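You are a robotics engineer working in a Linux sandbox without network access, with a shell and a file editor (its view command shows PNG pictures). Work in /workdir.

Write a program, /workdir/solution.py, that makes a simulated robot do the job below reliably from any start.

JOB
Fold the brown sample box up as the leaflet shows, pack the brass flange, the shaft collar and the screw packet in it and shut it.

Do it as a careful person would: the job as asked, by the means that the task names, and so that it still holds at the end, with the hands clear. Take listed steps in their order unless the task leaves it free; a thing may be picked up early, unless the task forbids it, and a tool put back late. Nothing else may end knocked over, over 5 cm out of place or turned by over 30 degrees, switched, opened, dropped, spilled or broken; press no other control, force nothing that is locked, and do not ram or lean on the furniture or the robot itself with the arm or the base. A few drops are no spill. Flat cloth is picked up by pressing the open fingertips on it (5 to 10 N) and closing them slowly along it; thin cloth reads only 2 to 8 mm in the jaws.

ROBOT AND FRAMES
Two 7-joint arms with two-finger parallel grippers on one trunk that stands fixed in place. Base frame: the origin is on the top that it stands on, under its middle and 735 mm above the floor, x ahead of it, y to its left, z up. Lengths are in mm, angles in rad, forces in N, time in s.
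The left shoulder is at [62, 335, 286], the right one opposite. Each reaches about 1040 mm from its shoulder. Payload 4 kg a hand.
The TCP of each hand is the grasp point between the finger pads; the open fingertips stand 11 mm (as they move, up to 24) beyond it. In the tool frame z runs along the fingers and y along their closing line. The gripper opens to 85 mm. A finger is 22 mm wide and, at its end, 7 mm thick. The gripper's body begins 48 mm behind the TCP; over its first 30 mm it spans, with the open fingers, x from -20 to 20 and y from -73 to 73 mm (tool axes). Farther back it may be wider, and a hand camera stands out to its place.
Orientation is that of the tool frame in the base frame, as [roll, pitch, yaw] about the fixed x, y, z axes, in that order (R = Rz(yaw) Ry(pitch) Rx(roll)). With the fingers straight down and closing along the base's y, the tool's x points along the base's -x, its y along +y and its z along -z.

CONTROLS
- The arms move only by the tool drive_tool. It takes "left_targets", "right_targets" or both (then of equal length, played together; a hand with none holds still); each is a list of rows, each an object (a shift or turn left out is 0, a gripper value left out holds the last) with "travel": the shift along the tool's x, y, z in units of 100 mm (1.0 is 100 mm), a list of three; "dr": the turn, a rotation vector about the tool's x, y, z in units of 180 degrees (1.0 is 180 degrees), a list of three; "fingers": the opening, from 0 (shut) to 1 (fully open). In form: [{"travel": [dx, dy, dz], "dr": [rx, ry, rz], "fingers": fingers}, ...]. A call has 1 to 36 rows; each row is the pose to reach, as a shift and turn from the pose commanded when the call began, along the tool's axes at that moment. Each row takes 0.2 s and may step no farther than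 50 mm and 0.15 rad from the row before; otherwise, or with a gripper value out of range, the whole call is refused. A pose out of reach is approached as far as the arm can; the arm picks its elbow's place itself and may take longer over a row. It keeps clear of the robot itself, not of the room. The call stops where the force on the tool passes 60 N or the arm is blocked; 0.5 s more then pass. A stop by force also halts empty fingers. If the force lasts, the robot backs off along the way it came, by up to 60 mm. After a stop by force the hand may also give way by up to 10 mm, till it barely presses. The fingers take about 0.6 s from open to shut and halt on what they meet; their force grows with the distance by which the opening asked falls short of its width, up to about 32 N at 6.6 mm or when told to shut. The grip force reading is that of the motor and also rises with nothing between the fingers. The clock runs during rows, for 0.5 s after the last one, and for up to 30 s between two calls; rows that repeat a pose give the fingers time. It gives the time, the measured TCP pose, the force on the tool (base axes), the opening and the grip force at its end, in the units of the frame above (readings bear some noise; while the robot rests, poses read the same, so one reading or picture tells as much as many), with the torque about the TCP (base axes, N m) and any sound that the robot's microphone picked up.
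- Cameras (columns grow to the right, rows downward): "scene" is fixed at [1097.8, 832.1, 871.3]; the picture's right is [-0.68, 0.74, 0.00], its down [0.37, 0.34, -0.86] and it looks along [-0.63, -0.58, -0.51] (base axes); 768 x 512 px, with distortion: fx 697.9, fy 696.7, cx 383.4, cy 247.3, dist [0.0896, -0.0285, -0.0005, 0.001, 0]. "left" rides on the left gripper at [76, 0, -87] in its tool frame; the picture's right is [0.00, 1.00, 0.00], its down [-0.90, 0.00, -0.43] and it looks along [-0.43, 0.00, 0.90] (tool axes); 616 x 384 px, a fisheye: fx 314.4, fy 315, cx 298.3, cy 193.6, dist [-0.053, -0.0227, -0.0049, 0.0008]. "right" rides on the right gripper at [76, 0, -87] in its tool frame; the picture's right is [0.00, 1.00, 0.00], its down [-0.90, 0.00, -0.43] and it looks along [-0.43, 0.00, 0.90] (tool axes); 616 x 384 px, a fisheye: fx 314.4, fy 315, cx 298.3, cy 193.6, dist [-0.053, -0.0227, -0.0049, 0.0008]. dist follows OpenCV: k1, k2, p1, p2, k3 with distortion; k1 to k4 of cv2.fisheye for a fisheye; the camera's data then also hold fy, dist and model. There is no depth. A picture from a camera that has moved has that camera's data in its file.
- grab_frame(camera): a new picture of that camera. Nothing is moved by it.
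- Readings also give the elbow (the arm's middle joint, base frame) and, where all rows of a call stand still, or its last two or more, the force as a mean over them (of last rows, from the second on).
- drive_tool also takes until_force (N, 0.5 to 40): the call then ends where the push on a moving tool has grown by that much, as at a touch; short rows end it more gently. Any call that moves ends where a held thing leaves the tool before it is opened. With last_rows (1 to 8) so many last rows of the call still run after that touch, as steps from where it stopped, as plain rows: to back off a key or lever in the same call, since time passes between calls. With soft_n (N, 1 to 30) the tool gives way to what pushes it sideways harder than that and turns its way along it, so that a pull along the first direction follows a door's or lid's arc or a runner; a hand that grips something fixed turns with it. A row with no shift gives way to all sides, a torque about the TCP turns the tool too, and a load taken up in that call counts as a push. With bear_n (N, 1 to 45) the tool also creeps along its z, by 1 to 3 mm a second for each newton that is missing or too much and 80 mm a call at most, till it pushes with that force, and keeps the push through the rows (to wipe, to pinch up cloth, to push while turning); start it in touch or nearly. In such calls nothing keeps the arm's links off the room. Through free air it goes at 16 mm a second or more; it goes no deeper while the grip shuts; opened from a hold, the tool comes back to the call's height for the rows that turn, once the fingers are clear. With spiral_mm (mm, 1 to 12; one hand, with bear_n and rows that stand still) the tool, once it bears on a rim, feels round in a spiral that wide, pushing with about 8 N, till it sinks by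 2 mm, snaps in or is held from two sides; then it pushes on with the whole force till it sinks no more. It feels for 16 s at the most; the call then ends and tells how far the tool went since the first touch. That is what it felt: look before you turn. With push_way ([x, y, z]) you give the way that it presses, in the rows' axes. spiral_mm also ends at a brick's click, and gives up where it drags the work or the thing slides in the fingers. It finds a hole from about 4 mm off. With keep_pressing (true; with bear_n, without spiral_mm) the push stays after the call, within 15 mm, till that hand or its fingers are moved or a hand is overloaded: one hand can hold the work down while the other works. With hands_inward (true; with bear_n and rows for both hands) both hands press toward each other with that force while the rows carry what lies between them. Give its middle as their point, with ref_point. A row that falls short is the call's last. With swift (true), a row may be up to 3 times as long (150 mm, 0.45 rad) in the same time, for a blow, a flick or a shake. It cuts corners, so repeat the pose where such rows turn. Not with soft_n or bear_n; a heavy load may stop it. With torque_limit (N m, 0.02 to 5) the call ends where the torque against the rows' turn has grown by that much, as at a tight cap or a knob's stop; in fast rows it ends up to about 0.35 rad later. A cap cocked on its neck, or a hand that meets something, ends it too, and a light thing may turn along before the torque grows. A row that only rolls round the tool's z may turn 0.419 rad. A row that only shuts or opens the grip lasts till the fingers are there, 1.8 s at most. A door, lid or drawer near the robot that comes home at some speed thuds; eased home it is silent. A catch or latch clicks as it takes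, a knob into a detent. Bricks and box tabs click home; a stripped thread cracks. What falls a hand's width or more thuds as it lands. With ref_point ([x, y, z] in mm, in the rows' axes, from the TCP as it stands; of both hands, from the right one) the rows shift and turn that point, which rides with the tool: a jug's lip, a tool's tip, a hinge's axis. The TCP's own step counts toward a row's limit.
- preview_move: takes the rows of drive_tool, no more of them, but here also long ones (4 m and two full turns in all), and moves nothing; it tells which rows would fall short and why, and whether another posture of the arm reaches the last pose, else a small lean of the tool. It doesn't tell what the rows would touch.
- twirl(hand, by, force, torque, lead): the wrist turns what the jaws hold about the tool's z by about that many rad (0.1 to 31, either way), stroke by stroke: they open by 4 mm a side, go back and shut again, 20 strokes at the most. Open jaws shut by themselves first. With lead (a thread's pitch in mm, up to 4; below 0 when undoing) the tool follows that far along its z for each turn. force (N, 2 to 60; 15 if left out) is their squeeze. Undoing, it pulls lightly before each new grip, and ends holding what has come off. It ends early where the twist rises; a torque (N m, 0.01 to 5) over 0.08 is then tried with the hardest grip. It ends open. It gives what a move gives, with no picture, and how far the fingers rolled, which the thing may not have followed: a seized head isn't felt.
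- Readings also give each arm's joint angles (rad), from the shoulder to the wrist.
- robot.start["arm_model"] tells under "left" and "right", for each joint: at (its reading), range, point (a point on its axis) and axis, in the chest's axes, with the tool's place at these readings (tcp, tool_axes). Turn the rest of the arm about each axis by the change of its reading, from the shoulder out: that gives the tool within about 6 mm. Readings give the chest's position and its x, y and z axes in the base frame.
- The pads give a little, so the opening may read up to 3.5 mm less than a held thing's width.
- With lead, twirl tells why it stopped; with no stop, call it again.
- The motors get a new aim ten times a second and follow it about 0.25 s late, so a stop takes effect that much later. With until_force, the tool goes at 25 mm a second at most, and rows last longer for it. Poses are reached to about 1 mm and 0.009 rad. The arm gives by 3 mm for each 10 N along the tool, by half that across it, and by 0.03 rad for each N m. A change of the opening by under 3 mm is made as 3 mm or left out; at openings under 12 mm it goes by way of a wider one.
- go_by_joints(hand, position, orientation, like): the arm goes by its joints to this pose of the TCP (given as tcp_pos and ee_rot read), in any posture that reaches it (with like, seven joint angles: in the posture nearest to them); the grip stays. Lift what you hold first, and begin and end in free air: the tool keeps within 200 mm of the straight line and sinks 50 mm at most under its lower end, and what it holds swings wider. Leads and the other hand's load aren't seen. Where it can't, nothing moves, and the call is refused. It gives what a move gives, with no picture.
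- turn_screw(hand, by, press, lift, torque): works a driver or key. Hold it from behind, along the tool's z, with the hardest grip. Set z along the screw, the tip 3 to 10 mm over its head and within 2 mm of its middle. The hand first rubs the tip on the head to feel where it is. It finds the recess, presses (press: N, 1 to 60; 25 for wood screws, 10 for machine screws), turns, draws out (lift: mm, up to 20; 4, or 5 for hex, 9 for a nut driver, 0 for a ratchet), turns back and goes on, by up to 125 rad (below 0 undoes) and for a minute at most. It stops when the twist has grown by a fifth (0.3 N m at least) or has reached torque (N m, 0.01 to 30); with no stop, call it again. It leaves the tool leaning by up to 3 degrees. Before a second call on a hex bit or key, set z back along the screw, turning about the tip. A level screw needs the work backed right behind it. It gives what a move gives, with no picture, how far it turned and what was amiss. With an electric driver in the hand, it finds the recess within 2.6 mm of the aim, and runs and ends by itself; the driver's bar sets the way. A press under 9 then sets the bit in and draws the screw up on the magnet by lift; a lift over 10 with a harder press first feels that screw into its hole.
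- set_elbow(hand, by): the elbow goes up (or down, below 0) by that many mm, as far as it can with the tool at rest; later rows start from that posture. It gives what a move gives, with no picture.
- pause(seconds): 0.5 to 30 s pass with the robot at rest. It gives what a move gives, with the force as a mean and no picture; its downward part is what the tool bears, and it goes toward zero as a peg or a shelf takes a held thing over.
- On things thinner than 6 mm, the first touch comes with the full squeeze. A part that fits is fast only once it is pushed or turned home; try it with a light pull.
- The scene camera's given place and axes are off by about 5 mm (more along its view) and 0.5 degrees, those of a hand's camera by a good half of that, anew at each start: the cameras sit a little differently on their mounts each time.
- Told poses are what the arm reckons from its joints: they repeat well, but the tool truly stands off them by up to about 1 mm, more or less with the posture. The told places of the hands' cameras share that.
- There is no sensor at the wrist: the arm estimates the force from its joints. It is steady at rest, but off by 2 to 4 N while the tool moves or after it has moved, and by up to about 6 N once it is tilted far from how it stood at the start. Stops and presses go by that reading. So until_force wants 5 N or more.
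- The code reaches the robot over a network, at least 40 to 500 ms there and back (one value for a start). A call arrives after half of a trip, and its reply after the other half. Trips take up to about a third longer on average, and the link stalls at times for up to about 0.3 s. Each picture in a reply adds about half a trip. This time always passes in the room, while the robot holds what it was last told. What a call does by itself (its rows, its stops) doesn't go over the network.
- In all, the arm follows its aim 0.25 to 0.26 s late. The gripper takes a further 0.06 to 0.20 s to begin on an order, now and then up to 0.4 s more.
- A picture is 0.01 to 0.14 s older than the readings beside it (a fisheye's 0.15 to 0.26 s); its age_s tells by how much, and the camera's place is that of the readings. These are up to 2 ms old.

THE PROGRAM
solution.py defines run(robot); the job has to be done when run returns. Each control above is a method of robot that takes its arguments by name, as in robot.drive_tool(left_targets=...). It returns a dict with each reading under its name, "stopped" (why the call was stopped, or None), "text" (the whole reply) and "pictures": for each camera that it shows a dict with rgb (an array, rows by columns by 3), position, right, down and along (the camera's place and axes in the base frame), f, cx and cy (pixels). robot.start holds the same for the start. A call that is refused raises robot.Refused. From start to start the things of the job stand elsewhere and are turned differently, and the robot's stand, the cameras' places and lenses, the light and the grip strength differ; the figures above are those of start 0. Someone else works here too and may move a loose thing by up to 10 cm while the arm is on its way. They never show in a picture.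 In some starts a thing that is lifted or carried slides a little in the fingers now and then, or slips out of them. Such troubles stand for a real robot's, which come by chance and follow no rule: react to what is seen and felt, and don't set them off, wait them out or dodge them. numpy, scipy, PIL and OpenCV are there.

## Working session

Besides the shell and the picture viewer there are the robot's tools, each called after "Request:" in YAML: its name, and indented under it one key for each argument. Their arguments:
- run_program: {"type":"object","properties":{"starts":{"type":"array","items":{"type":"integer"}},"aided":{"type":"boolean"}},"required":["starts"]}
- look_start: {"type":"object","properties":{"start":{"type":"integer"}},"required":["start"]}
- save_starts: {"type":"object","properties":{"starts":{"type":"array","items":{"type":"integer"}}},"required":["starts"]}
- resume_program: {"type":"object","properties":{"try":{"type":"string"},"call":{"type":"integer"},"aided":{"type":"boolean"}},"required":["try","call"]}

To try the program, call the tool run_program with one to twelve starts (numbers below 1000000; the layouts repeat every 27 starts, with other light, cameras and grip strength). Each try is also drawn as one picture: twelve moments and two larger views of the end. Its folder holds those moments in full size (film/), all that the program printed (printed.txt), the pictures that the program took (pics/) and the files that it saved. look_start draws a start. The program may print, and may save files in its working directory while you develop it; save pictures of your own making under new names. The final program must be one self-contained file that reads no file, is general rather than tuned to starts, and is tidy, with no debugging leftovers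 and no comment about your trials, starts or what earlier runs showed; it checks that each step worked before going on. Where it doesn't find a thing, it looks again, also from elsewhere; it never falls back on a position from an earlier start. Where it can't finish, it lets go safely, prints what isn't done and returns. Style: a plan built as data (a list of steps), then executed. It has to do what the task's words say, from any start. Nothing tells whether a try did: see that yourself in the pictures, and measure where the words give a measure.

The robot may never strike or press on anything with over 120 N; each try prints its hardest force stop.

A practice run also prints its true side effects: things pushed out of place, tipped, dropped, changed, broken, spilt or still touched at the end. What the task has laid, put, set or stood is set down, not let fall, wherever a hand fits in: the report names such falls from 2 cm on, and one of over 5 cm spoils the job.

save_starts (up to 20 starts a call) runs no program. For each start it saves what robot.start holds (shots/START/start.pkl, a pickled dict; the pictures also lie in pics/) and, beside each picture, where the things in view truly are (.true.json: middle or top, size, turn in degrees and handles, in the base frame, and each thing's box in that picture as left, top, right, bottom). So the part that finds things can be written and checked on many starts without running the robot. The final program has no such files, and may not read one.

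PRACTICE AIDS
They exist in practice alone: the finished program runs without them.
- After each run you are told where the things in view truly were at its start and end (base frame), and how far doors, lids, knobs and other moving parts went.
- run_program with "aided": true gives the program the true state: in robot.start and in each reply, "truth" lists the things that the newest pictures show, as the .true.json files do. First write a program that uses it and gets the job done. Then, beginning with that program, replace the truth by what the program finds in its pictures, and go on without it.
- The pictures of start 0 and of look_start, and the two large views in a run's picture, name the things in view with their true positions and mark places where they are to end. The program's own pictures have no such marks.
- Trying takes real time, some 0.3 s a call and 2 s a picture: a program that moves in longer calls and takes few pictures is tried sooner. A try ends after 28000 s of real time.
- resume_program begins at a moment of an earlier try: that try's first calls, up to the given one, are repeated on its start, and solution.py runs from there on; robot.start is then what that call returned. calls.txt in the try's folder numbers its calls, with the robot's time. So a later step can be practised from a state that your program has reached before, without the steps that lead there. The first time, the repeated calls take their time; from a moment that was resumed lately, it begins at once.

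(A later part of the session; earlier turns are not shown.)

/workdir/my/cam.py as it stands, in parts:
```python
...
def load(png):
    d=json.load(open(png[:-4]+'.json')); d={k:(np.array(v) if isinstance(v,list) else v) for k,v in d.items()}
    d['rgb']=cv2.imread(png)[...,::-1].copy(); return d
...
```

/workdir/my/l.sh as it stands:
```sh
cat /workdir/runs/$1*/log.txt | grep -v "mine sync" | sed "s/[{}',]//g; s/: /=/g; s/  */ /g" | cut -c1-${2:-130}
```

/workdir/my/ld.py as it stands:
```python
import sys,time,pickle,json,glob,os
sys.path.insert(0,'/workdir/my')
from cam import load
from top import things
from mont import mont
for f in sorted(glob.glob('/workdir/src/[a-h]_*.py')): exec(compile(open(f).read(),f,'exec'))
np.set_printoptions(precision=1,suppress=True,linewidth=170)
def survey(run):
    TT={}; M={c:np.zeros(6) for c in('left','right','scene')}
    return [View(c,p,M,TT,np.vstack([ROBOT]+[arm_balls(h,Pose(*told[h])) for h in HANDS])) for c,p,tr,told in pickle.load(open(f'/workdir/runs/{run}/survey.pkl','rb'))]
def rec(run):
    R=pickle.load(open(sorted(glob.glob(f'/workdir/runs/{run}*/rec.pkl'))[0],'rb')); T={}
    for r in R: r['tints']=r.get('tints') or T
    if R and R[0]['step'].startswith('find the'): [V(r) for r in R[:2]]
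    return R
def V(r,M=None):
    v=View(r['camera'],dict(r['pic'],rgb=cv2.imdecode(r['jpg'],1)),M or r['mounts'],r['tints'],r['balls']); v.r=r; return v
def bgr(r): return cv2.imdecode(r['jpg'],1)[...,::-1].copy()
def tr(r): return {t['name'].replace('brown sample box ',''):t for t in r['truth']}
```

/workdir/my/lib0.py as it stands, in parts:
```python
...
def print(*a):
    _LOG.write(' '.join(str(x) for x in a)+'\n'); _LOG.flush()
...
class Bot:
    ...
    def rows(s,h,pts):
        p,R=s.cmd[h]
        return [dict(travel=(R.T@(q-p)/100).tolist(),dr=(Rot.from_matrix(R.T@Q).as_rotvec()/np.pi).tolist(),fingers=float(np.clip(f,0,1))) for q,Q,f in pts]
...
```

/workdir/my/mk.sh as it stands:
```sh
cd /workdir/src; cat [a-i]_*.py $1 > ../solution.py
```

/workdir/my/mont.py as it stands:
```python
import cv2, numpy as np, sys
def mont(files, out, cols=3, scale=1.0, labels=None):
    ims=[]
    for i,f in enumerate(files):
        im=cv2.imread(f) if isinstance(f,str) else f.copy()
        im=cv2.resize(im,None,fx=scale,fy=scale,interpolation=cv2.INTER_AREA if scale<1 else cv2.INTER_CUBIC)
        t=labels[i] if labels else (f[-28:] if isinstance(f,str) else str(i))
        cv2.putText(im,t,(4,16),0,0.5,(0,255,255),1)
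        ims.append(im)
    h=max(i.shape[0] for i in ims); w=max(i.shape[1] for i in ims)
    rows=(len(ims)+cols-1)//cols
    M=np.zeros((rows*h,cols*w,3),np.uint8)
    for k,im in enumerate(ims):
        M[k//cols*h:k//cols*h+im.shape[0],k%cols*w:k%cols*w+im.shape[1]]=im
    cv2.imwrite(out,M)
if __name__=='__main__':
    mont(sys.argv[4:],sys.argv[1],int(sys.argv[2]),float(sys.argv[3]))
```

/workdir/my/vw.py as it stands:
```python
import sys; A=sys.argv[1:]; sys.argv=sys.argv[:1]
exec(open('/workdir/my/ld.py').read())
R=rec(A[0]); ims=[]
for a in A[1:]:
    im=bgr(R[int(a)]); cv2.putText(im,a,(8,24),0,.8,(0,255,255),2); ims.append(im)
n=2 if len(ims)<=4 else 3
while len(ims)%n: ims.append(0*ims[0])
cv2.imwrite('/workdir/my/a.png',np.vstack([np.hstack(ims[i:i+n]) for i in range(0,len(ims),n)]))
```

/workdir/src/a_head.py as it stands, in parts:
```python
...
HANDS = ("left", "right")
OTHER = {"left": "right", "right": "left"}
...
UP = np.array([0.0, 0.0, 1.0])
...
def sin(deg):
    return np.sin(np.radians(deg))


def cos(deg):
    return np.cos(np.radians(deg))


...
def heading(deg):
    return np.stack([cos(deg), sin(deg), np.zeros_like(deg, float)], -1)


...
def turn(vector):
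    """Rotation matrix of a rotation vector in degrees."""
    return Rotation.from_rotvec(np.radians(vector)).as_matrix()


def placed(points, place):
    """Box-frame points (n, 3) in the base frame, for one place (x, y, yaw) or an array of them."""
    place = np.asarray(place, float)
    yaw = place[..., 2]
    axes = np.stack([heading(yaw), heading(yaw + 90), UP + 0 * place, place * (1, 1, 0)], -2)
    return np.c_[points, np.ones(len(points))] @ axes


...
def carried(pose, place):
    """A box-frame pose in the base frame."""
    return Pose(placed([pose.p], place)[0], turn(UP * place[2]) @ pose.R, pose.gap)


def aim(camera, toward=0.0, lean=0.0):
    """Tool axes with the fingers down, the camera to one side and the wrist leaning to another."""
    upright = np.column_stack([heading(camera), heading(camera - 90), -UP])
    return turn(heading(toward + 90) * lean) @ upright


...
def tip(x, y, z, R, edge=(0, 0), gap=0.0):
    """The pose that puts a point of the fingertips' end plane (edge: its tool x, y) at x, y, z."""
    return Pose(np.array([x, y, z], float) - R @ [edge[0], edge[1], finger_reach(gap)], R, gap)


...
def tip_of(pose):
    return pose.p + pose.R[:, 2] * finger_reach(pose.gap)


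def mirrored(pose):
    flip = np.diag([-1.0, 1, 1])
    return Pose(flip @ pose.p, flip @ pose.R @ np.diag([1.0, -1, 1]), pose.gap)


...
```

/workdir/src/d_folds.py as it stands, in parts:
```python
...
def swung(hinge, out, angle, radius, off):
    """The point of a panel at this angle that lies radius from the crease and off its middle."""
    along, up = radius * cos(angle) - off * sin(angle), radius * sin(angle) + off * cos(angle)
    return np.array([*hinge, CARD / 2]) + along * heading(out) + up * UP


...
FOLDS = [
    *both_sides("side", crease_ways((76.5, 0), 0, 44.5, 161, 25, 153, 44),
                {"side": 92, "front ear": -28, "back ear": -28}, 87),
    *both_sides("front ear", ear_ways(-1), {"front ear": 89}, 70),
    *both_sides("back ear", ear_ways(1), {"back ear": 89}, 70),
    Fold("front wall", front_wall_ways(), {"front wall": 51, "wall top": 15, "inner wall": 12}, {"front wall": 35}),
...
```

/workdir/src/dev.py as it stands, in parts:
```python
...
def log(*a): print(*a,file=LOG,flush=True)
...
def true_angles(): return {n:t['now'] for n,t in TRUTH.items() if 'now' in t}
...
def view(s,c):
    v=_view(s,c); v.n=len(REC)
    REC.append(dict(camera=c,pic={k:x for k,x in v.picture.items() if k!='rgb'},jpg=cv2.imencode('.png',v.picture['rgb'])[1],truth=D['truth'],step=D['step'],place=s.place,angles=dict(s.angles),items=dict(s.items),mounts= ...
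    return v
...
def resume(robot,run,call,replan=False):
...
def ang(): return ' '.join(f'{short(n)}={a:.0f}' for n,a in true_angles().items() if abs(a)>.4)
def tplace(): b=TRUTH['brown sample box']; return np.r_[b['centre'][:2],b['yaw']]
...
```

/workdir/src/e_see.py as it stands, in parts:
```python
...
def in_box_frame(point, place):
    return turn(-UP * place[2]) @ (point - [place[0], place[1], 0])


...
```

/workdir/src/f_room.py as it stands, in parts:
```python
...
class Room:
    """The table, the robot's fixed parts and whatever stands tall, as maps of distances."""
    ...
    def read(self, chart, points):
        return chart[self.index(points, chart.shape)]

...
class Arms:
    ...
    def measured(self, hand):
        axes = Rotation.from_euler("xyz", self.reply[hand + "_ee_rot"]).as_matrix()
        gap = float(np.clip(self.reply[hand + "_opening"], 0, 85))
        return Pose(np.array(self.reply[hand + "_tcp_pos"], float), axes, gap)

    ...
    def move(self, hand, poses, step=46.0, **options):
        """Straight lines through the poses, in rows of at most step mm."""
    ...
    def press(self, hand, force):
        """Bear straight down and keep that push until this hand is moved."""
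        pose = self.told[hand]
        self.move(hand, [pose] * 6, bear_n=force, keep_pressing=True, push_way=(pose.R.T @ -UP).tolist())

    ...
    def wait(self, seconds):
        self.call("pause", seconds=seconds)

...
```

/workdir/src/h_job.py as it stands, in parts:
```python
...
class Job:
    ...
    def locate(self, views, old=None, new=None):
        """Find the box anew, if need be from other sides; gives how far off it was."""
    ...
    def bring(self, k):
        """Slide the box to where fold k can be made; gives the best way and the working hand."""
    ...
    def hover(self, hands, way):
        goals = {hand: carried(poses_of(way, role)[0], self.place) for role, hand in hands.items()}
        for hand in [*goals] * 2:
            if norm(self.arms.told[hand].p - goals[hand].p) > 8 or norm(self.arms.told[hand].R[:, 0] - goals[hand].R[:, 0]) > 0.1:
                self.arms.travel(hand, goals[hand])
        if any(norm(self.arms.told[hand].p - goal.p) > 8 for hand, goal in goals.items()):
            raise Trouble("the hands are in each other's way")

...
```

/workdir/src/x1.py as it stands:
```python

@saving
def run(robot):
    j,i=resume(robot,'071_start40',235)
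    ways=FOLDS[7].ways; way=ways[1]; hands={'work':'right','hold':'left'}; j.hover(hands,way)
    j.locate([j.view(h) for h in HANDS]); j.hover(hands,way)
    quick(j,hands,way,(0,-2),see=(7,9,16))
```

```bash
cd /workdir; sh my/l.sh 073 130
```

```text
 loc 240 v1 [263.6 40.7 19.8] err [ 0.6 -2.3 -0.2] moved 1.1 243/1/0.29
s0h [-12 26 3] F [-1 1 31] o0 
s1w [ 51 -48 64] F [-1 -4 2] o0 
s2w [ 51 -68 56] F [0 1 5] o48 
s3w [ 51 -48 46] F [-1 -3 7] o32 
s4w [ 51 -46 38] F [-1 1 4] o30 
s5w [ 51 -48 12] F [2 1 5] o26 
s6w [ 50 -54 12] F [ 0 7 -1] o15 
s7w [ 50 -56 13] F [ 0 4 -2] o10 iw=110 wt=70 fw=90
s8h [-12 27 88] F [0 0 0] o0 
 HEARD 253 heard=click click
s9h [-48 -59 48] F [-1 8 43] o0 iw=92 wt=89 fw=90
s10w [ 51 -59 9] F [ 0 -2 2] o14 
s11w [ 51 -64 9] F [0 2 0] o17 
s12w [ 51 -59 9] F [ 1 -2 -1] o10 
s13w [ 51 -60 9] F [ 1 -4 -1] o12 
s14w [ 51 -59 9] F [ 0 -4 -1] o10 
s15w [ 51 -59 10] F [ 0 -3 0] o15 
s16w [ 51 -59 101] F [-1 0 -1] o26 iw=85 wt=96 fw=90
s17h [-47 -57 80] F [ 1 0 -2] o0 
```

```bash
cd /workdir; sed -i 's/(0,-2),see/(0,6.5),see/' src/x1.py; sh my/mk.sh "dev.py x1.py"; sh my/l.sh 071_start27 150 | awk '/^choose/{p=1} p' | head -32
```

```text
choose where to fold [call 29 t=55 real=51]
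fold the right side [call 29 t=55 real=127]
 transfer 29 collar right lean 20 w 40 [ 222. -218. 30.] -> [ 260. -400. 330.]
 find 32 v8 collar [ 222. -222. 0.] err [0. 0.] 
 find 43 v9 collar [ 259.6 -398.3 0. ] err [-0.4 1.7] 
 transfer 43 flange right lean 30 w 28 [ 98. -220. 75.] -> [ 260. -500. 240.]
 find 46 v10 flange [ 92. -224. 0.] err [-1. 1.] 
 find 57 v11 flange [ 259.3 -502.3 0. ] err [-1.7 -3.3] 
 drag 57 -> [180. -40. 120.]
 loc 68 v13 [183.1 -49.2 122.3] err [0.1 2.8 0.3] moved 1.5 312/0/0.18
 way 68 3 right margin 27
 loc 74 v15 [183.9 -51.4 122. ] err [0.9 0.6 0. ] moved 2.4 185/0/0.27
 loc 86 v18 [184.7 -50.9 122.4] err [1.7 1.1 0.4] moved 1.3 209/2/0.27 213/2/0.27
 true lfe=-38 ls=94 lbe=-38 
 mine ls=93 lfe=-39 lbe=-36 fmax 31
fold the left side [call 86 t=202 real=256]
 slide 86 right -76 n=5 -> [260. -40. 160.]
 loc 89 v19 [181.5 -51.8 122.7] err [-1.5 0.2 0.7] moved 3.4 130/0/0.28
 loc 102 v21 [259.9 -36.7 159.7] err [-0.1 2.3 -0.3] moved 3.4 191/30/0.25
 way 102 4 right margin 15
 loc 107 v23 [260.5 -38.3 159.6] err [ 0.5 0.7 -0.4] moved 1.7 187/8/0.31
 true lfe=-38 rs=-42 ls=89 lbe=-38 
 mine ls=93 lfe=-38 lbe=-37 fmax 30
 TROUBLE 145 the box is not to be seen
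```

Request:
resume_program:
  try: "071_start40"
  call: 235
  aided: true

```text
start 40: the program ran to its end; ended at 569 s after 28 calls; force stops 0; side effects: none; picture: runs/074_start40/film.png
truly, at the start (base frame, mm): brown sample box middle [193.0, 44.0, 2.0], turned 75.0 degrees; brass flange middle [202.0, -171.0, 9.0], turned -125.0 degrees; brown sample box inside top [191.0, 44.0, 3.0], turned 75.0 degrees; shaft collar middle [33.0, -203.0, 9.0], turned 30.0 degrees; screw packet middle [210.0, 239.0, 9.0], turned 148.0 degrees; brown sample box right front ear middle [303.0, 116.0, 2.0], turned to -0.0 degrees (shut 90.0, open 0.0); brown sample box right side middle [219.0, 139.0, 2.0], turned to -0.0 degrees (shut 90.0, open 0.0); brown sample box inner wall middle [324.0, 8.0, 2.0], turned to -0.0 degrees (shut 90.0, open 0.0); brown sample box wall top middle [299.0, 15.0, 2.0], turned to -0.0 degrees (shut 90.0, open 0.0); brown sample box front wall middle [274.0, 21.0, 2.0], turned to -0.0 degrees (shut 90.0, open 0.0); brown sample box left front ear middle [250.0, -75.0, 2.0], turned to -0.0 degrees (shut 90.0, open 0.0); brown sample box right back ear middle [138.0, 161.0, 2.0], turned to 0.0 degrees (shut 90.0, open 0.0); brown sample box left side middle [167.0, -52.0, 2.0], turned to -0.0 degrees (shut 90.0, open 0.0); brown sample box back wall middle [112.0, 66.0, 2.0], turned to -0.0 degrees (shut 90.0, open 0.0); brown sample box right lid wing middle [56.0, 173.0, 2.0], turned to 0.0 degrees (shut 90.0, open 0.0)
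truly, at the end (base frame, mm): brown sample box middle [263.0, 47.0, 2.0], turned 20.0 degrees; brass flange middle [202.0, -171.0, 9.0], turned -125.0 degrees; brown sample box inside top [262.0, 49.0, 3.0], turned 20.0 degrees; shaft collar middle [33.0, -203.0, 9.0], turned 30.0 degrees; screw packet middle [300.0, 439.0, 9.0], turned 120.0 degrees; brown sample box left front ear middle [238.0, -24.0, 23.0], turned to 89.6 degrees (shut 90.0, open 0.0); brown sample box wall top middle [283.0, -8.0, 46.0], turned to 95.1 degrees (shut 90.0, open 0.0); brown sample box left side middle [191.0, 21.0, 24.0], turned to 91.4 degrees (shut 90.0, open 0.0); brown sample box front wall middle [284.0, -11.0, 24.0], turned to 89.5 degrees (shut 90.0, open 0.0); brown sample box inner wall middle [282.0, -5.0, 24.0], turned to 85.4 degrees (shut 90.0, open 0.0); brown sample box right front ear middle [328.0, 9.0, 24.0], turned to 89.6 degrees (shut 90.0, open 0.0); brown sample box right side middle [334.0, 73.0, 24.0], turned to 90.3 degrees (shut 90.0, open 0.0); brown sample box left back ear middle [195.0, 86.0, 23.0], turned to 87.3 degrees (shut 90.0, open 0.0); brown sample box right back ear middle [290.0, 120.0, 24.0], turned to 87.4 degrees (shut 90.0, open 0.0); brown sample box back wall middle [234.0, 126.0, 2.0], turned to 0.0 degrees (shut 90.0, open 0.0); brown sample box left lid wing middle [123.0, 173.0, 2.0], turned to 0.7 degrees (shut 90.0, open 0.0)
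truly, parts that move: brown sample box right front ear turns from 90 (shut) to 0 (open) degrees: -0 at the start, -0 to 105.2 on the way, 89.6 at the end; brown sample box right side turns from 90 (shut) to 0 (open) degrees: -0 at the start, -0 to 90.3 on the way, 90.3 at the end; brown sample box inner wall turns from 90 (shut) to 0 (open) degrees: -0 at the start, -0 to 131.5 on the way, 85.4 at the end; brown sample box wall top turns from 90 (shut) to 0 (open) degrees: -0 at the start, -0 to 95.8 on the way, 95.1 at the end; brown sample box front wall turns from 90 (shut) to 0 (open) degrees: -0 at the start, -0 to 91.2 on the way, 89.5 at the end; brown sample box left front ear turns from 90 (shut) to 0 (open) degrees: -0 at the start, -0 to 105.2 on the way, 89.6 at the end; brown sample box right back ear turns from 90 (shut) to 0 (open) degrees: 0 at the start, 0 to 87.5 on the way, 87.4 at the end; brown sample box left side turns from 90 (shut) to 0 (open) degrees: -0 at the start, -0 to 91.6 on the way, 91.4 at the end
```

```bash
cd /workdir; sh my/l.sh 074 130
```

```text
 loc 240 v1 [263.5 41. 19.8] err [ 0.5 -2. -0.2] moved 0.8 237/0/0.28
s0h [-12 27 3] F [-1 0 32] o0 
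s1w [ 51 -48 64] F [-2 -4 3] o0 
s2w [ 51 -69 55] F [0 2 5] o49 
s3w [ 52 -51 45] F [-1 -8 5] o32 
s4w [ 51 -50 37] F [ 0 -5 4] o32 
s5w [ 52 -53 14] F [ 1 -6 8] o27 
s6w [ 51 -57 12] F [ 3 1 -4] o18 
s7w [ 51 -60 12] F [ 2 -2 -6] o14 iw=128 wt=43 fw=91
s8h [-12 27 90] F [ 0 0 -1] o0 
s9h [-48 -60 51] F [-2 6 45] o0 iw=119 wt=60 fw=90
 HEARD 255 heard=click click
s10w [ 51 -60 10] F [ 0 -3 3] o14 
s11w [ 51 -65 10] F [0 2 0] o18 
s12w [ 51 -60 10] F [ 1 -4 1] o10 
s13w [ 51 -60 10] F [ 0 -4 1] o12 
s14w [ 51 -60 10] F [ 1 -4 1] o10 
s15w [ 51 -60 10] F [ 1 -3 1] o14 
s16w [ 51 -58 101] F [ 0 0 -1] o26 iw=85 wt=96 fw=90
s17h [-47 -56 77] F [ 0 1 -1] o0 
```

```bash
cd /workdir/my; python vw.py 071_start27 22 23 25 26; python - <<'E'
import sys; sys.argv=sys.argv[:1]
exec(open('/workdir/my/ld.py').read())
t=pickle.load(open('/workdir/runs/071_start27/plan.pkl','rb'))[0]; r=Room()
print([int(r.cells[np.flatnonzero(t[:,j]>0).max(),j,0]) for j in range(60,220,20)])
print(placed([tip_of(FOLDS[0].ways[4][0].poses[-1])],(260.5,-38.3,159.6)))
E
cd ..; for d in runs/064* runs/071*; do sh my/l.sh ${d#runs/} 200 2>/dev/null | awk -v d=${d#runs/} '/^fold the (right side|left side|right lid wing|left lid wing|lid flap)/{p=1;n=$3 $4 $5;next} /^(fold|pack)/{p=0} p&&/^ way/{w=$3 substr($4,1,1)} p&&/^ true/{r=w} p&&/TROUBLE/&&r{o=o"!" } p&&/^ mine/{o=o" "substr(n,1,1) (n~/side/?"s":n~/wing/?"w":"f") w} /^ way/{r=""} END{print d,o}'; done | sort -u
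```

```text
[315, 325, 330, 335, 340, 335, 330, 325]
[[287.6  -1.4  12.5]]
064_start13  rs4l ls6r! ls6r
064_start2  rs6l rs4l ls6r rw1l lw5r lf6r rs4l ls6r! ls6r rw1l lw5r lf6r
064_start22  rs6l
064_start23  rs4l ls6r rw1l lw5r lf6r
064_start24  rs4l ls6r! ls6r rw1l lw5r lf6r
064_start7  rs3l ls0r rw1l! rw1l lw5r lf6r
071_start27  rs3r ls4r!
071_start29  rs6l ls0l
071_start39  rs6r ls6r
071_start40  rs4l ls4l! ls4l rw4r! rw4r lw1r lf4l
071_start43  rs4l ls0r
071_start45  rs6l ls6l! ls6l
071_start46  rs4r ls6l rw0l lw0r lf4l
071_start49  rs6l ls6l rw5l lw1r lf0l
```

View /workdir/my/a.png

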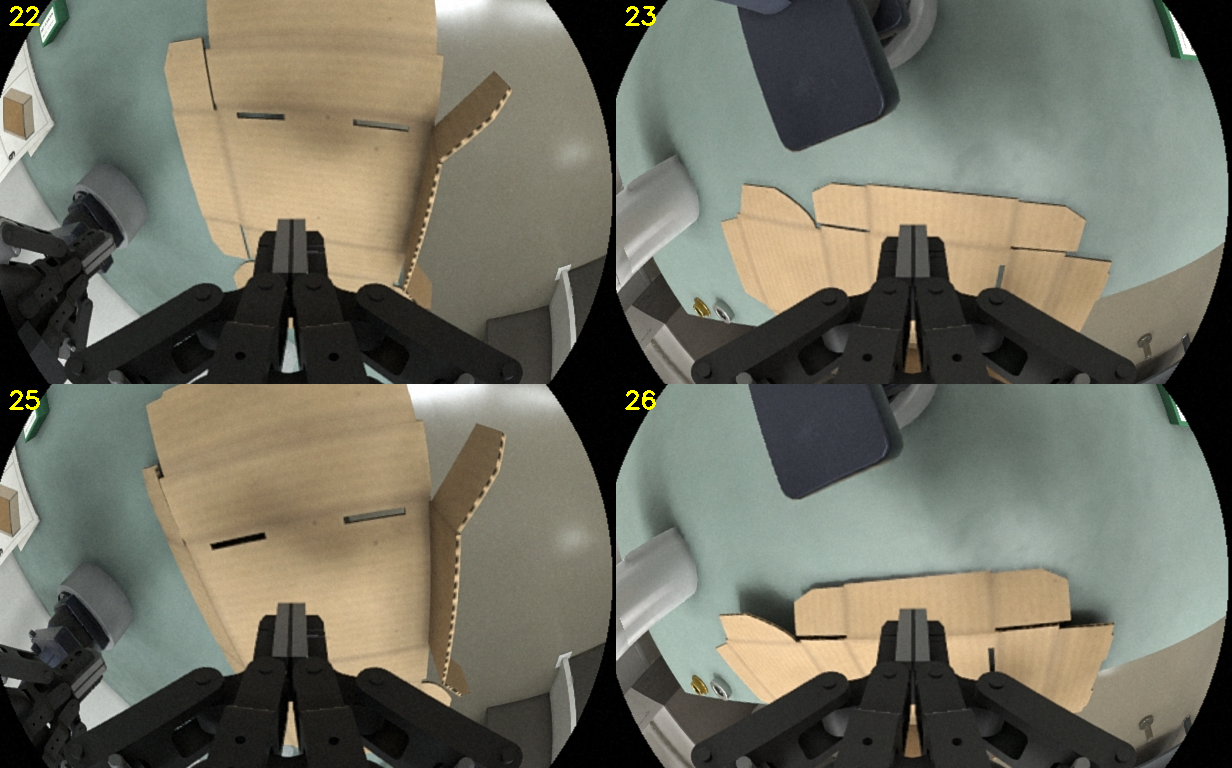

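```bash
cd /workdir/my; cat > t18.py <<'E'
import sys,re,glob,numpy as np
out={'rs':0,'ls':180,'rlw':0,'llw':180,'lf':90}; rows=[]
for f in sorted(sum([glob.glob(f'/workdir/runs/{a}*/log.txt') for a in sys.argv[1:]],[])):
    L=open(f).read().split('\n'); step=None; prev={}
    for i,l in enumerate(L):
        if l[:4] in('fold','pack'): step=l.split(' [')[0][9:]; way=None
        if l.startswith('  way'): way=l.split()[2]+l.split()[3][0]; loc=None
        if l.startswith('  loc') and way and loc is None:
            loc=[np.array(x.split(),float) for x in re.findall(r'\[([^]]*)\]',l)]
        if l.startswith('  true'):
            T=eval(l[7:])
            if step in('right side','left side','right lid wing','left lid wing','lid flap') and loc and len(loc)>1:
                n=''.join(w[0] for w in step.split())
                if 'side' in step:
                    first=not(prev.get('rs',0)>60 or prev.get('ls',0)>60)
                    n=('rs' if T.get('rs',0)>60 else 'ls') if first else ('ls' if prev.get('rs',0)>60 else 'rs')
                a=np.radians(loc[0][2]+out[n]); after=[np.array(x.split(),float) for x in re.findall(r'\[([^]]*)\]',L[i-1])]
                u=np.array([np.cos(a),np.sin(a)])
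                moved=((after[0]-after[1])-(loc[0]-loc[1]))[:2]@u if len(after)>1 else np.nan
                rows.append((('1st' if first else '2nd') if 'side' in step else n[-1], round(loc[1][:2]@u,1),f.split('/')[-2][:3]+f.split('/')[-2][9:],way,T.get(n,0),'%.1f'%moved,int(loc[0][0])))
            prev={**prev,**T}
for k in ('1st','2nd','w','f'): print(k,' | '.join(f"{r[1]} {r[3]} {r[4]}{'!!' if r[4]<60 else ''} m{r[5]} X{r[6]}" for r in sorted(rows) if r[0]==k))
E
python t18.py 053 064 071
```

```text
1st -0.8 4l 91 m-2.2 X192 | -0.6 6l 91 m-1.0 X165 | -0.4 4l 90 m-1.2 X193 | -0.4 6l 91 m-2.0 X170 | -0.3 4l 92 m-2.0 X234 | -0.2 4l 91 m-1.0 X211 | -0.1 4r 89 m-1.0 X200 | -0.1 6l 92 m-2.0 X160 | 0.0 4l 93 m-2.1 X219 | -0.0 3l 92 m0.0 X190 | -0.0 3r 94 m0.0 X183 | 0.1 1r 93 m-0.5 X202 | 0.3 4r 90 m-0.9 X227 | 0.5 6l 92 m-2.1 X163 | 0.6 4r 90 m-1.0 X184 | 0.6 4l 91 m-1.2 X193 | 0.9 4l 89 m0.0 X192 | 1.0 6r 92 m-1.0 X227 | 1.9 4r 92 m0.1 X232
2nd -2.0 6l 7!! m-0.6 X257 | -1.9 6r 0!! m-1.5 X259 | -1.9 0r 93 m-0.8 X238 | -1.5 6r 90 m-1.6 X257 | -1.3 6r 92 m-0.9 X260 | -1.2 6r 95 m-0.6 X257 | -1.2 6r 92 m-1.9 X258 | -1.2 6l 91 m-0.3 X257 | -0.8 6r 95 m-1.9 X260 | -0.5 4r -48!! m0.0 X261 | -0.3 6l 95 m-1.5 X261 | -0.2 6r 92 m-0.9 X260 | -0.2 4r -42!! mnan X260 | -0.1 6l 95 m-0.9 X260 | -0.1 6l 92 m-0.9 X261 | 0.1 6l 89 m0.6 X259 | 0.1 6l 92 m-1.5 X260 | 0.2 6r 95 m-2.8 X260 | 0.3 0l 90 m-2.1 X258 | 0.4 4r 88 m-0.2 X259 | 0.4 0r 92 m-0.8 X240 | 0.5 6r 4!! m0.3 X260 | 0.7 4l 0!! m-2.2 X258 | 0.9 6l 89 m-0.3 X258 | 0.9 4l 91 m-3.2 X260
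w -1.4 5r 89 m-3.9 X236 | -0.8 1r 92 m-1.0 X264 | -0.3 4r 91 m0.0 X267 | -0.2 1l 91 m0.0 X258 | -0.2 5r 91 m-0.6 X257 | -0.1 1r 91 m0.0 X267 | 0.1 4r 0!! m0.0 X267 | 0.7 0l 92 m0.0 X280 | 0.8 5r 93 m-0.6 X259 | 1.0 1l 93 m0.0 X258 | 1.0 1l 0!! m-1.0 X236 | 1.3 5l 90 m-0.7 X265 | 1.7 1l 91 m0.0 X236 | 1.8 0r 91 m-1.0 X278
f -0.8 4l 69 m0.0 X281 | -0.6 4l 69 m0.0 X259 | 0.2 6r 69 m-0.2 X298 | 0.5 6r 69 m1.0 X298 | 0.6 6r 68 m0.0 X259 | 0.9 0l 69 m0.6 X119
```

```bash
cd /workdir; sh my/l.sh 071_start40 150 | awk '/^fold the left side/{p=1} /^fold the right front/{p=0} p' | grep -v find; cat > src/x1.py <<'E'
@saving
def run(robot):
    j,i=resume(robot,'071_start40',CALL); A=j.arms
    way,worker=j.bring(1); hands={'hold':OTHER[worker],'work':worker}; j.hover(hands,way); j.locate([j.view(h) for h in HANDS]); j.hover(hands,way)
    name=j.planner.folds[1].name; s=1 if 'right' in name else -1; log(name,worker)
    def mv(h,P,step=46): A.move(h,[carried(p if s>0 else mirrored(p),j.place) for p in P],step)
    A.move(hands['hold'],[carried(p,j.place) for p in way[0].poses]); A.press(hands['hold'],30)
    for tilt,z0,pre in [(13,-.7,6.5),(13,-2.5,6.5),(13,-4,6.5),(13,.5,6.5),(0,-.7,6.5),(0,-2.5,6.5),(0,.5,6.5),(13,-2.5,4.5),(13,-2.5,8.5),(13,-.7,6.5)]:
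        R=turn(heading(0)*tilt)@aim(0); r=44.5-pre
        def at(a,r,off): return tip(*swung((76.5,0),0,a,r,off)+UP*7*abs(sin(tilt)),R,(-11,0))
        mv(worker,[at(0,52.5,z-1.5) for z in (40,12,4,1.5,z0)]); F0=A.reply[worker+'_wrist_force'][2]; za=A.measured(worker).p[2]-A.told[worker].p[2]
        mv(worker,[at(0,r,z0-1.5)],3); F=turn(-UP*j.place[2])@A.reply[worker+'_wrist_force']
        mv(worker,[at(a,r,-2) for a in (6,12)]); out=[]
        for w in (0,1.5,3):
            if w: A.wait(w)
            j.view(worker); out.append(true_angles().get(name))
        log(tilt,z0,pre,'land Fz %.1f dz %.1f'%(F0,za),'F',F,'angles',out,tplace())
        mv(worker,[at(6,55,0),at(0,55,40),at(0,52.5,100)]); j.locate([j.view(worker)]) if 0 else 0
E
c=$(grep "^fold the left side" runs/071_start40/log.txt | head -1 | sed 's/.*call \([0-9]*\).*/\1/'); echo $c; sed -i "s/CALL/$c/" src/x1.py; sh my/mk.sh "dev.py x1.py"
```

```text
fold the left side [call 57 t=146 real=208]
 slide 57 right 76 n=7 -> [260. 40. 20.]
 loc 60 v15 [194.1 42.7 75.6] err [ 2.1 -0.3 -0.4] moved 0.9 178/1/0.29
 loc 73 v17 [259.5 40.3 20.2] err [ 0.5 -0.7 0.2] moved 0.8 323/1/0.21
 way 73 4 left margin 16
 loc 78 v19 [258.5 40.3 20.5] err [-0.5 -0.7 0.5] moved 1.2 222/3/0.26
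 loc 90 v22 [260.2 41.4 19.8] err [-0.8 -0.6 -0.2] moved 2.6 136/126/0.28 225/7/0.23
 true rfe=-25 rs=89 rbe=-25 
 mine rs=87 rfe=-25 rbe=-26 ls=0 lfe=0 lbe=0 fmax 31
 TROUBLE 90 the left side stands at 0 degrees only
 loc 98 v24 [261.2 40.7 19.6] err [ 0.2 -1.3 -0.4] moved 1.4 318/2/0.22
fold the left side [call 104 t=250 real=299]
 way 104 4 left margin 18
 loc 109 v29 [260.3 41.4 19.9] err [-0.7 -0.6 -0.1] moved 1.3 224/8/0.26
 loc 121 v32 [262.5 42.7 19.5] err [-1.5 -0.3 -0.5] moved 2.7 257/12/0.25 259/13/0.25
 true rfe=-25 rs=89 rbe=-25 lfe=-27 ls=91 lbe=-27 
 mine rs=87 rfe=-25 rbe=-27 ls=94 lfe=-26 lbe=-26 fmax 31
57
```

Request:
resume_program:
  try: "071_start40"
  call: 57
  aided: true

```text
start 40: the program ran to its end; ended at 307 s after 113 calls; force stops 0; side effects: sample box is still touched; picture: runs/075_start40/film.png
truly, at the start (base frame, mm): brown sample box middle [193.0, 44.0, 2.0], turned 75.0 degrees; brass flange middle [202.0, -171.0, 9.0], turned -125.0 degrees; brown sample box inside top [191.0, 44.0, 3.0], turned 75.0 degrees; shaft collar middle [33.0, -203.0, 9.0], turned 30.0 degrees; screw packet middle [210.0, 239.0, 9.0], turned 148.0 degrees; brown sample box right front ear middle [303.0, 116.0, 2.0], turned to -0.0 degrees (shut 90.0, open 0.0); brown sample box right side middle [219.0, 139.0, 2.0], turned to -0.0 degrees (shut 90.0, open 0.0); brown sample box inner wall middle [324.0, 8.0, 2.0], turned to -0.0 degrees (shut 90.0, open 0.0); brown sample box wall top middle [299.0, 15.0, 2.0], turned to -0.0 degrees (shut 90.0, open 0.0); brown sample box front wall middle [274.0, 21.0, 2.0], turned to -0.0 degrees (shut 90.0, open 0.0); brown sample box left front ear middle [250.0, -75.0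, 2.0], turned to -0.0 degrees (shut 90.0, open 0.0); brown sample box right back ear middle [138.0, 161.0, 2.0], turned to 0.0 degrees (shut 90.0, open 0.0); brown sample box left side middle [167.0, -52.0, 2.0], turned to -0.0 degrees (shut 90.0, open 0.0); brown sample box back wall middle [112.0, 66.0, 2.0], turned to -0.0 degrees (shut 90.0, open 0.0); brown sample box right lid wing middle [56.0, 173.0, 2.0], turned to 0.0 degrees (shut 90.0, open 0.0)
truly, at the end (base frame, mm): brown sample box middle [264.0, 47.0, 2.0], turned 18.0 degrees; brass flange middle [202.0, -171.0, 9.0], turned -125.0 degrees; shaft collar middle [33.0, -203.0, 9.0], turned 30.0 degrees; screw packet middle [300.0, 439.0, 9.0], turned 120.0 degrees; brown sample box front wall middle [289.0, -34.0, 2.0], turned to 0.3 degrees (shut 90.0, open 0.0); brown sample box wall top middle [297.0, -58.0, 2.0], turned to -0.0 degrees (shut 90.0, open 0.0); brown sample box right side middle [337.0, 70.0, 24.0], turned to 89.7 degrees (shut 90.0, open 0.0); brown sample box right front ear middle [374.0, -6.0, 24.0], turned to -25.6 degrees (shut 90.0, open 0.0); brown sample box inner wall middle [305.0, -83.0, 2.0], turned to -0.0 degrees (shut 90.0, open 0.0); brown sample box left front ear middle [196.0, -66.0, 2.0], turned to 0.2 degrees (shut 90.0, open 0.0); brown sample box left side middle [169.0, 16.0, 2.0], turned to 1.1 degrees (shut 90.0, open 0.0); brown sample box back wall middle [238.0, 127.0, 2.0], turned to -0.1 degrees (shut 90.0, open 0.0); brown sample box right back ear middle [322.0, 151.0, 24.0], turned to -25.6 degrees (shut 90.0, open 0.0); brown sample box left back ear middle [144.0, 96.0, 2.0], turned to 0.1 degrees (shut 90.0, open 0.0); brown sample box lid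 middle [214.0, 202.0, 2.0], turned to 0.0 degrees (shut 90.0, open 0.0); brown sample box left lid wing middle [129.0, 177.0, 2.0], turned to 0.0 degrees (shut 90.0, open 0.0)
truly, parts that move: brown sample box right front ear turns from 90 (shut) to 0 (open) degrees: -0 at the start, -48.4 to -0 on the way, -25.6 at the end; brown sample box right side turns from 90 (shut) to 0 (open) degrees: -0 at the start, -0 to 151.5 on the way, 89.7 at the end; brown sample box inner wall turns from 90 (shut) to 0 (open) degrees: -0 at the start, -0 to -0 on the way, -0 at the end; brown sample box wall top turns from 90 (shut) to 0 (open) degrees: -0 at the start, -0 to -0 on the way, -0 at the end; brown sample box front wall turns from 90 (shut) to 0 (open) degrees: -0 at the start, -0 to 0.3 on the way, 0.3 at the end; brown sample box left front ear turns from 90 (shut) to 0 (open) degrees: -0 at the start, -0 to 0.3 on the way, 0.2 at the end; brown sample box right back ear turns from 90 (shut) to 0 (open) degrees: 0 at the start, -48.4 to 0 on the way, -25.6 at the end; brown sample box left side turns from 90 (shut) to 0 (open) degrees: -0 at the start, -0 to 9.8 on the way, 1.1 at the end
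```

```bash
cd /workdir; sh my/l.sh 075 150
```

```text
 slide 57 right 76 n=7 -> [260. 40. 20.]
 loc 60 v0 [194.6 43.2 75.7] err [ 2.6 0.2 -0.3] moved 1.6 191/2/0.34
 loc 73 v2 [259. 42.5 19.9] err [ 1. 0.5 -0.1] moved 2.7 328/1/0.20
 way 73 4 left margin 18
 loc 78 v4 [257.9 41.5 20.1] err [-0.1 -0.5 0.1] moved 1.6 219/2/0.27
left side left
13 -0.7 6.5 land Fz 3.1 dz 0.1 F [-10.3 2.4 0.7] angles [9.8 9.8 9.8] [261. 44. 20.]
13 -2.5 6.5 land Fz 7.3 dz 1.6 F [-7.9 0.3 6. ] angles [9.2 9.2 9.2] [262. 45. 19.]
13 -4 6.5 land Fz 9.9 dz 3.2 F [-4.8 0.4 7.9] angles [7.9 7.9 7.9] [262. 45. 19.]
13 0.5 6.5 land Fz 1.6 dz -0.1 F [-5. 1.1 0.4] angles [7.5 7.5 7.5] [262. 45. 19.]
0 -0.7 6.5 land Fz 4.0 dz 0.8 F [-4. 0.3 3.2] angles [7.1 7.1 7.1] [263. 46. 19.]
0 -2.5 6.5 land Fz 8.9 dz 2.3 F [-4.1 1.5 7.9] angles [7.3 7.3 7.3] [263. 46. 18.]
0 0.5 6.5 land Fz 2.5 dz -0.2 F [-4. -0.5 0.5] angles [7.3 7.3 7.3] [263. 46. 18.]
13 -2.5 4.5 land Fz 7.9 dz 1.8 F [-3.5 0.9 7.1] angles [0.9 0.9 0.9] [263. 46. 18.]
13 -2.5 8.5 land Fz 7.8 dz 1.6 F [-5.7 0.1 5.1] angles [9.2 9.2 9.2] [264. 47. 18.]
13 -0.7 6.5 land Fz 5.8 dz 0.1 F [-2.5 -1.1 4.7] angles [1.1 1.1 1.1] [264. 47. 18.]
```

```bash
cd /workdir; sed -n 78,90p runs/071_start40/calls.txt | tr '\n' ';'; cat > src/x1.py <<'E'
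@saving
def run(robot):
    j,i=resume(robot,'071_start40',57); A=j.arms; j.place=np.array([258.5,40.3,20.5]); way=j.planner.folds[1].ways[4]; h='left'
    A.told={k:A.measured(k) for k in HANDS}; A.told[h]=carried(way[2].poses[-1],j.place)
    def st(n):
        j.view(h); log(n,in_box_frame(tip_of(A.measured(h)),j.place),'told',in_box_frame(tip_of(A.told[h]),j.place),'hold',in_box_frame(tip_of(A.measured('right')),j.place),'F',turn(-UP*j.place[2])@A.reply[h+'_wrist_force'],turn(-UP*j.place[2])@A.reply['right_wrist_force'],ang(),tplace())
    st('pre')
    for n,p in enumerate(way[3].poses[:5]): A.move(h,[carried(p,j.place)]); st(n)
E
sh my/mk.sh "dev.py x1.py"
```

```text
78 183.8 s grab_frame;79 185.8 s drive_tool;80 187.6 s drive_tool;81 187.7 s grab_frame;82 189.7 s drive_tool;83 191.3 s drive_tool;84 195.0 s drive_tool;85 196.8 s drive_tool;86 222.3 s pause;87 224.7 s drive_tool;88 225.9 s drive_tool;89 225.9 s grab_frame;90 226.1 s grab_frame;
```

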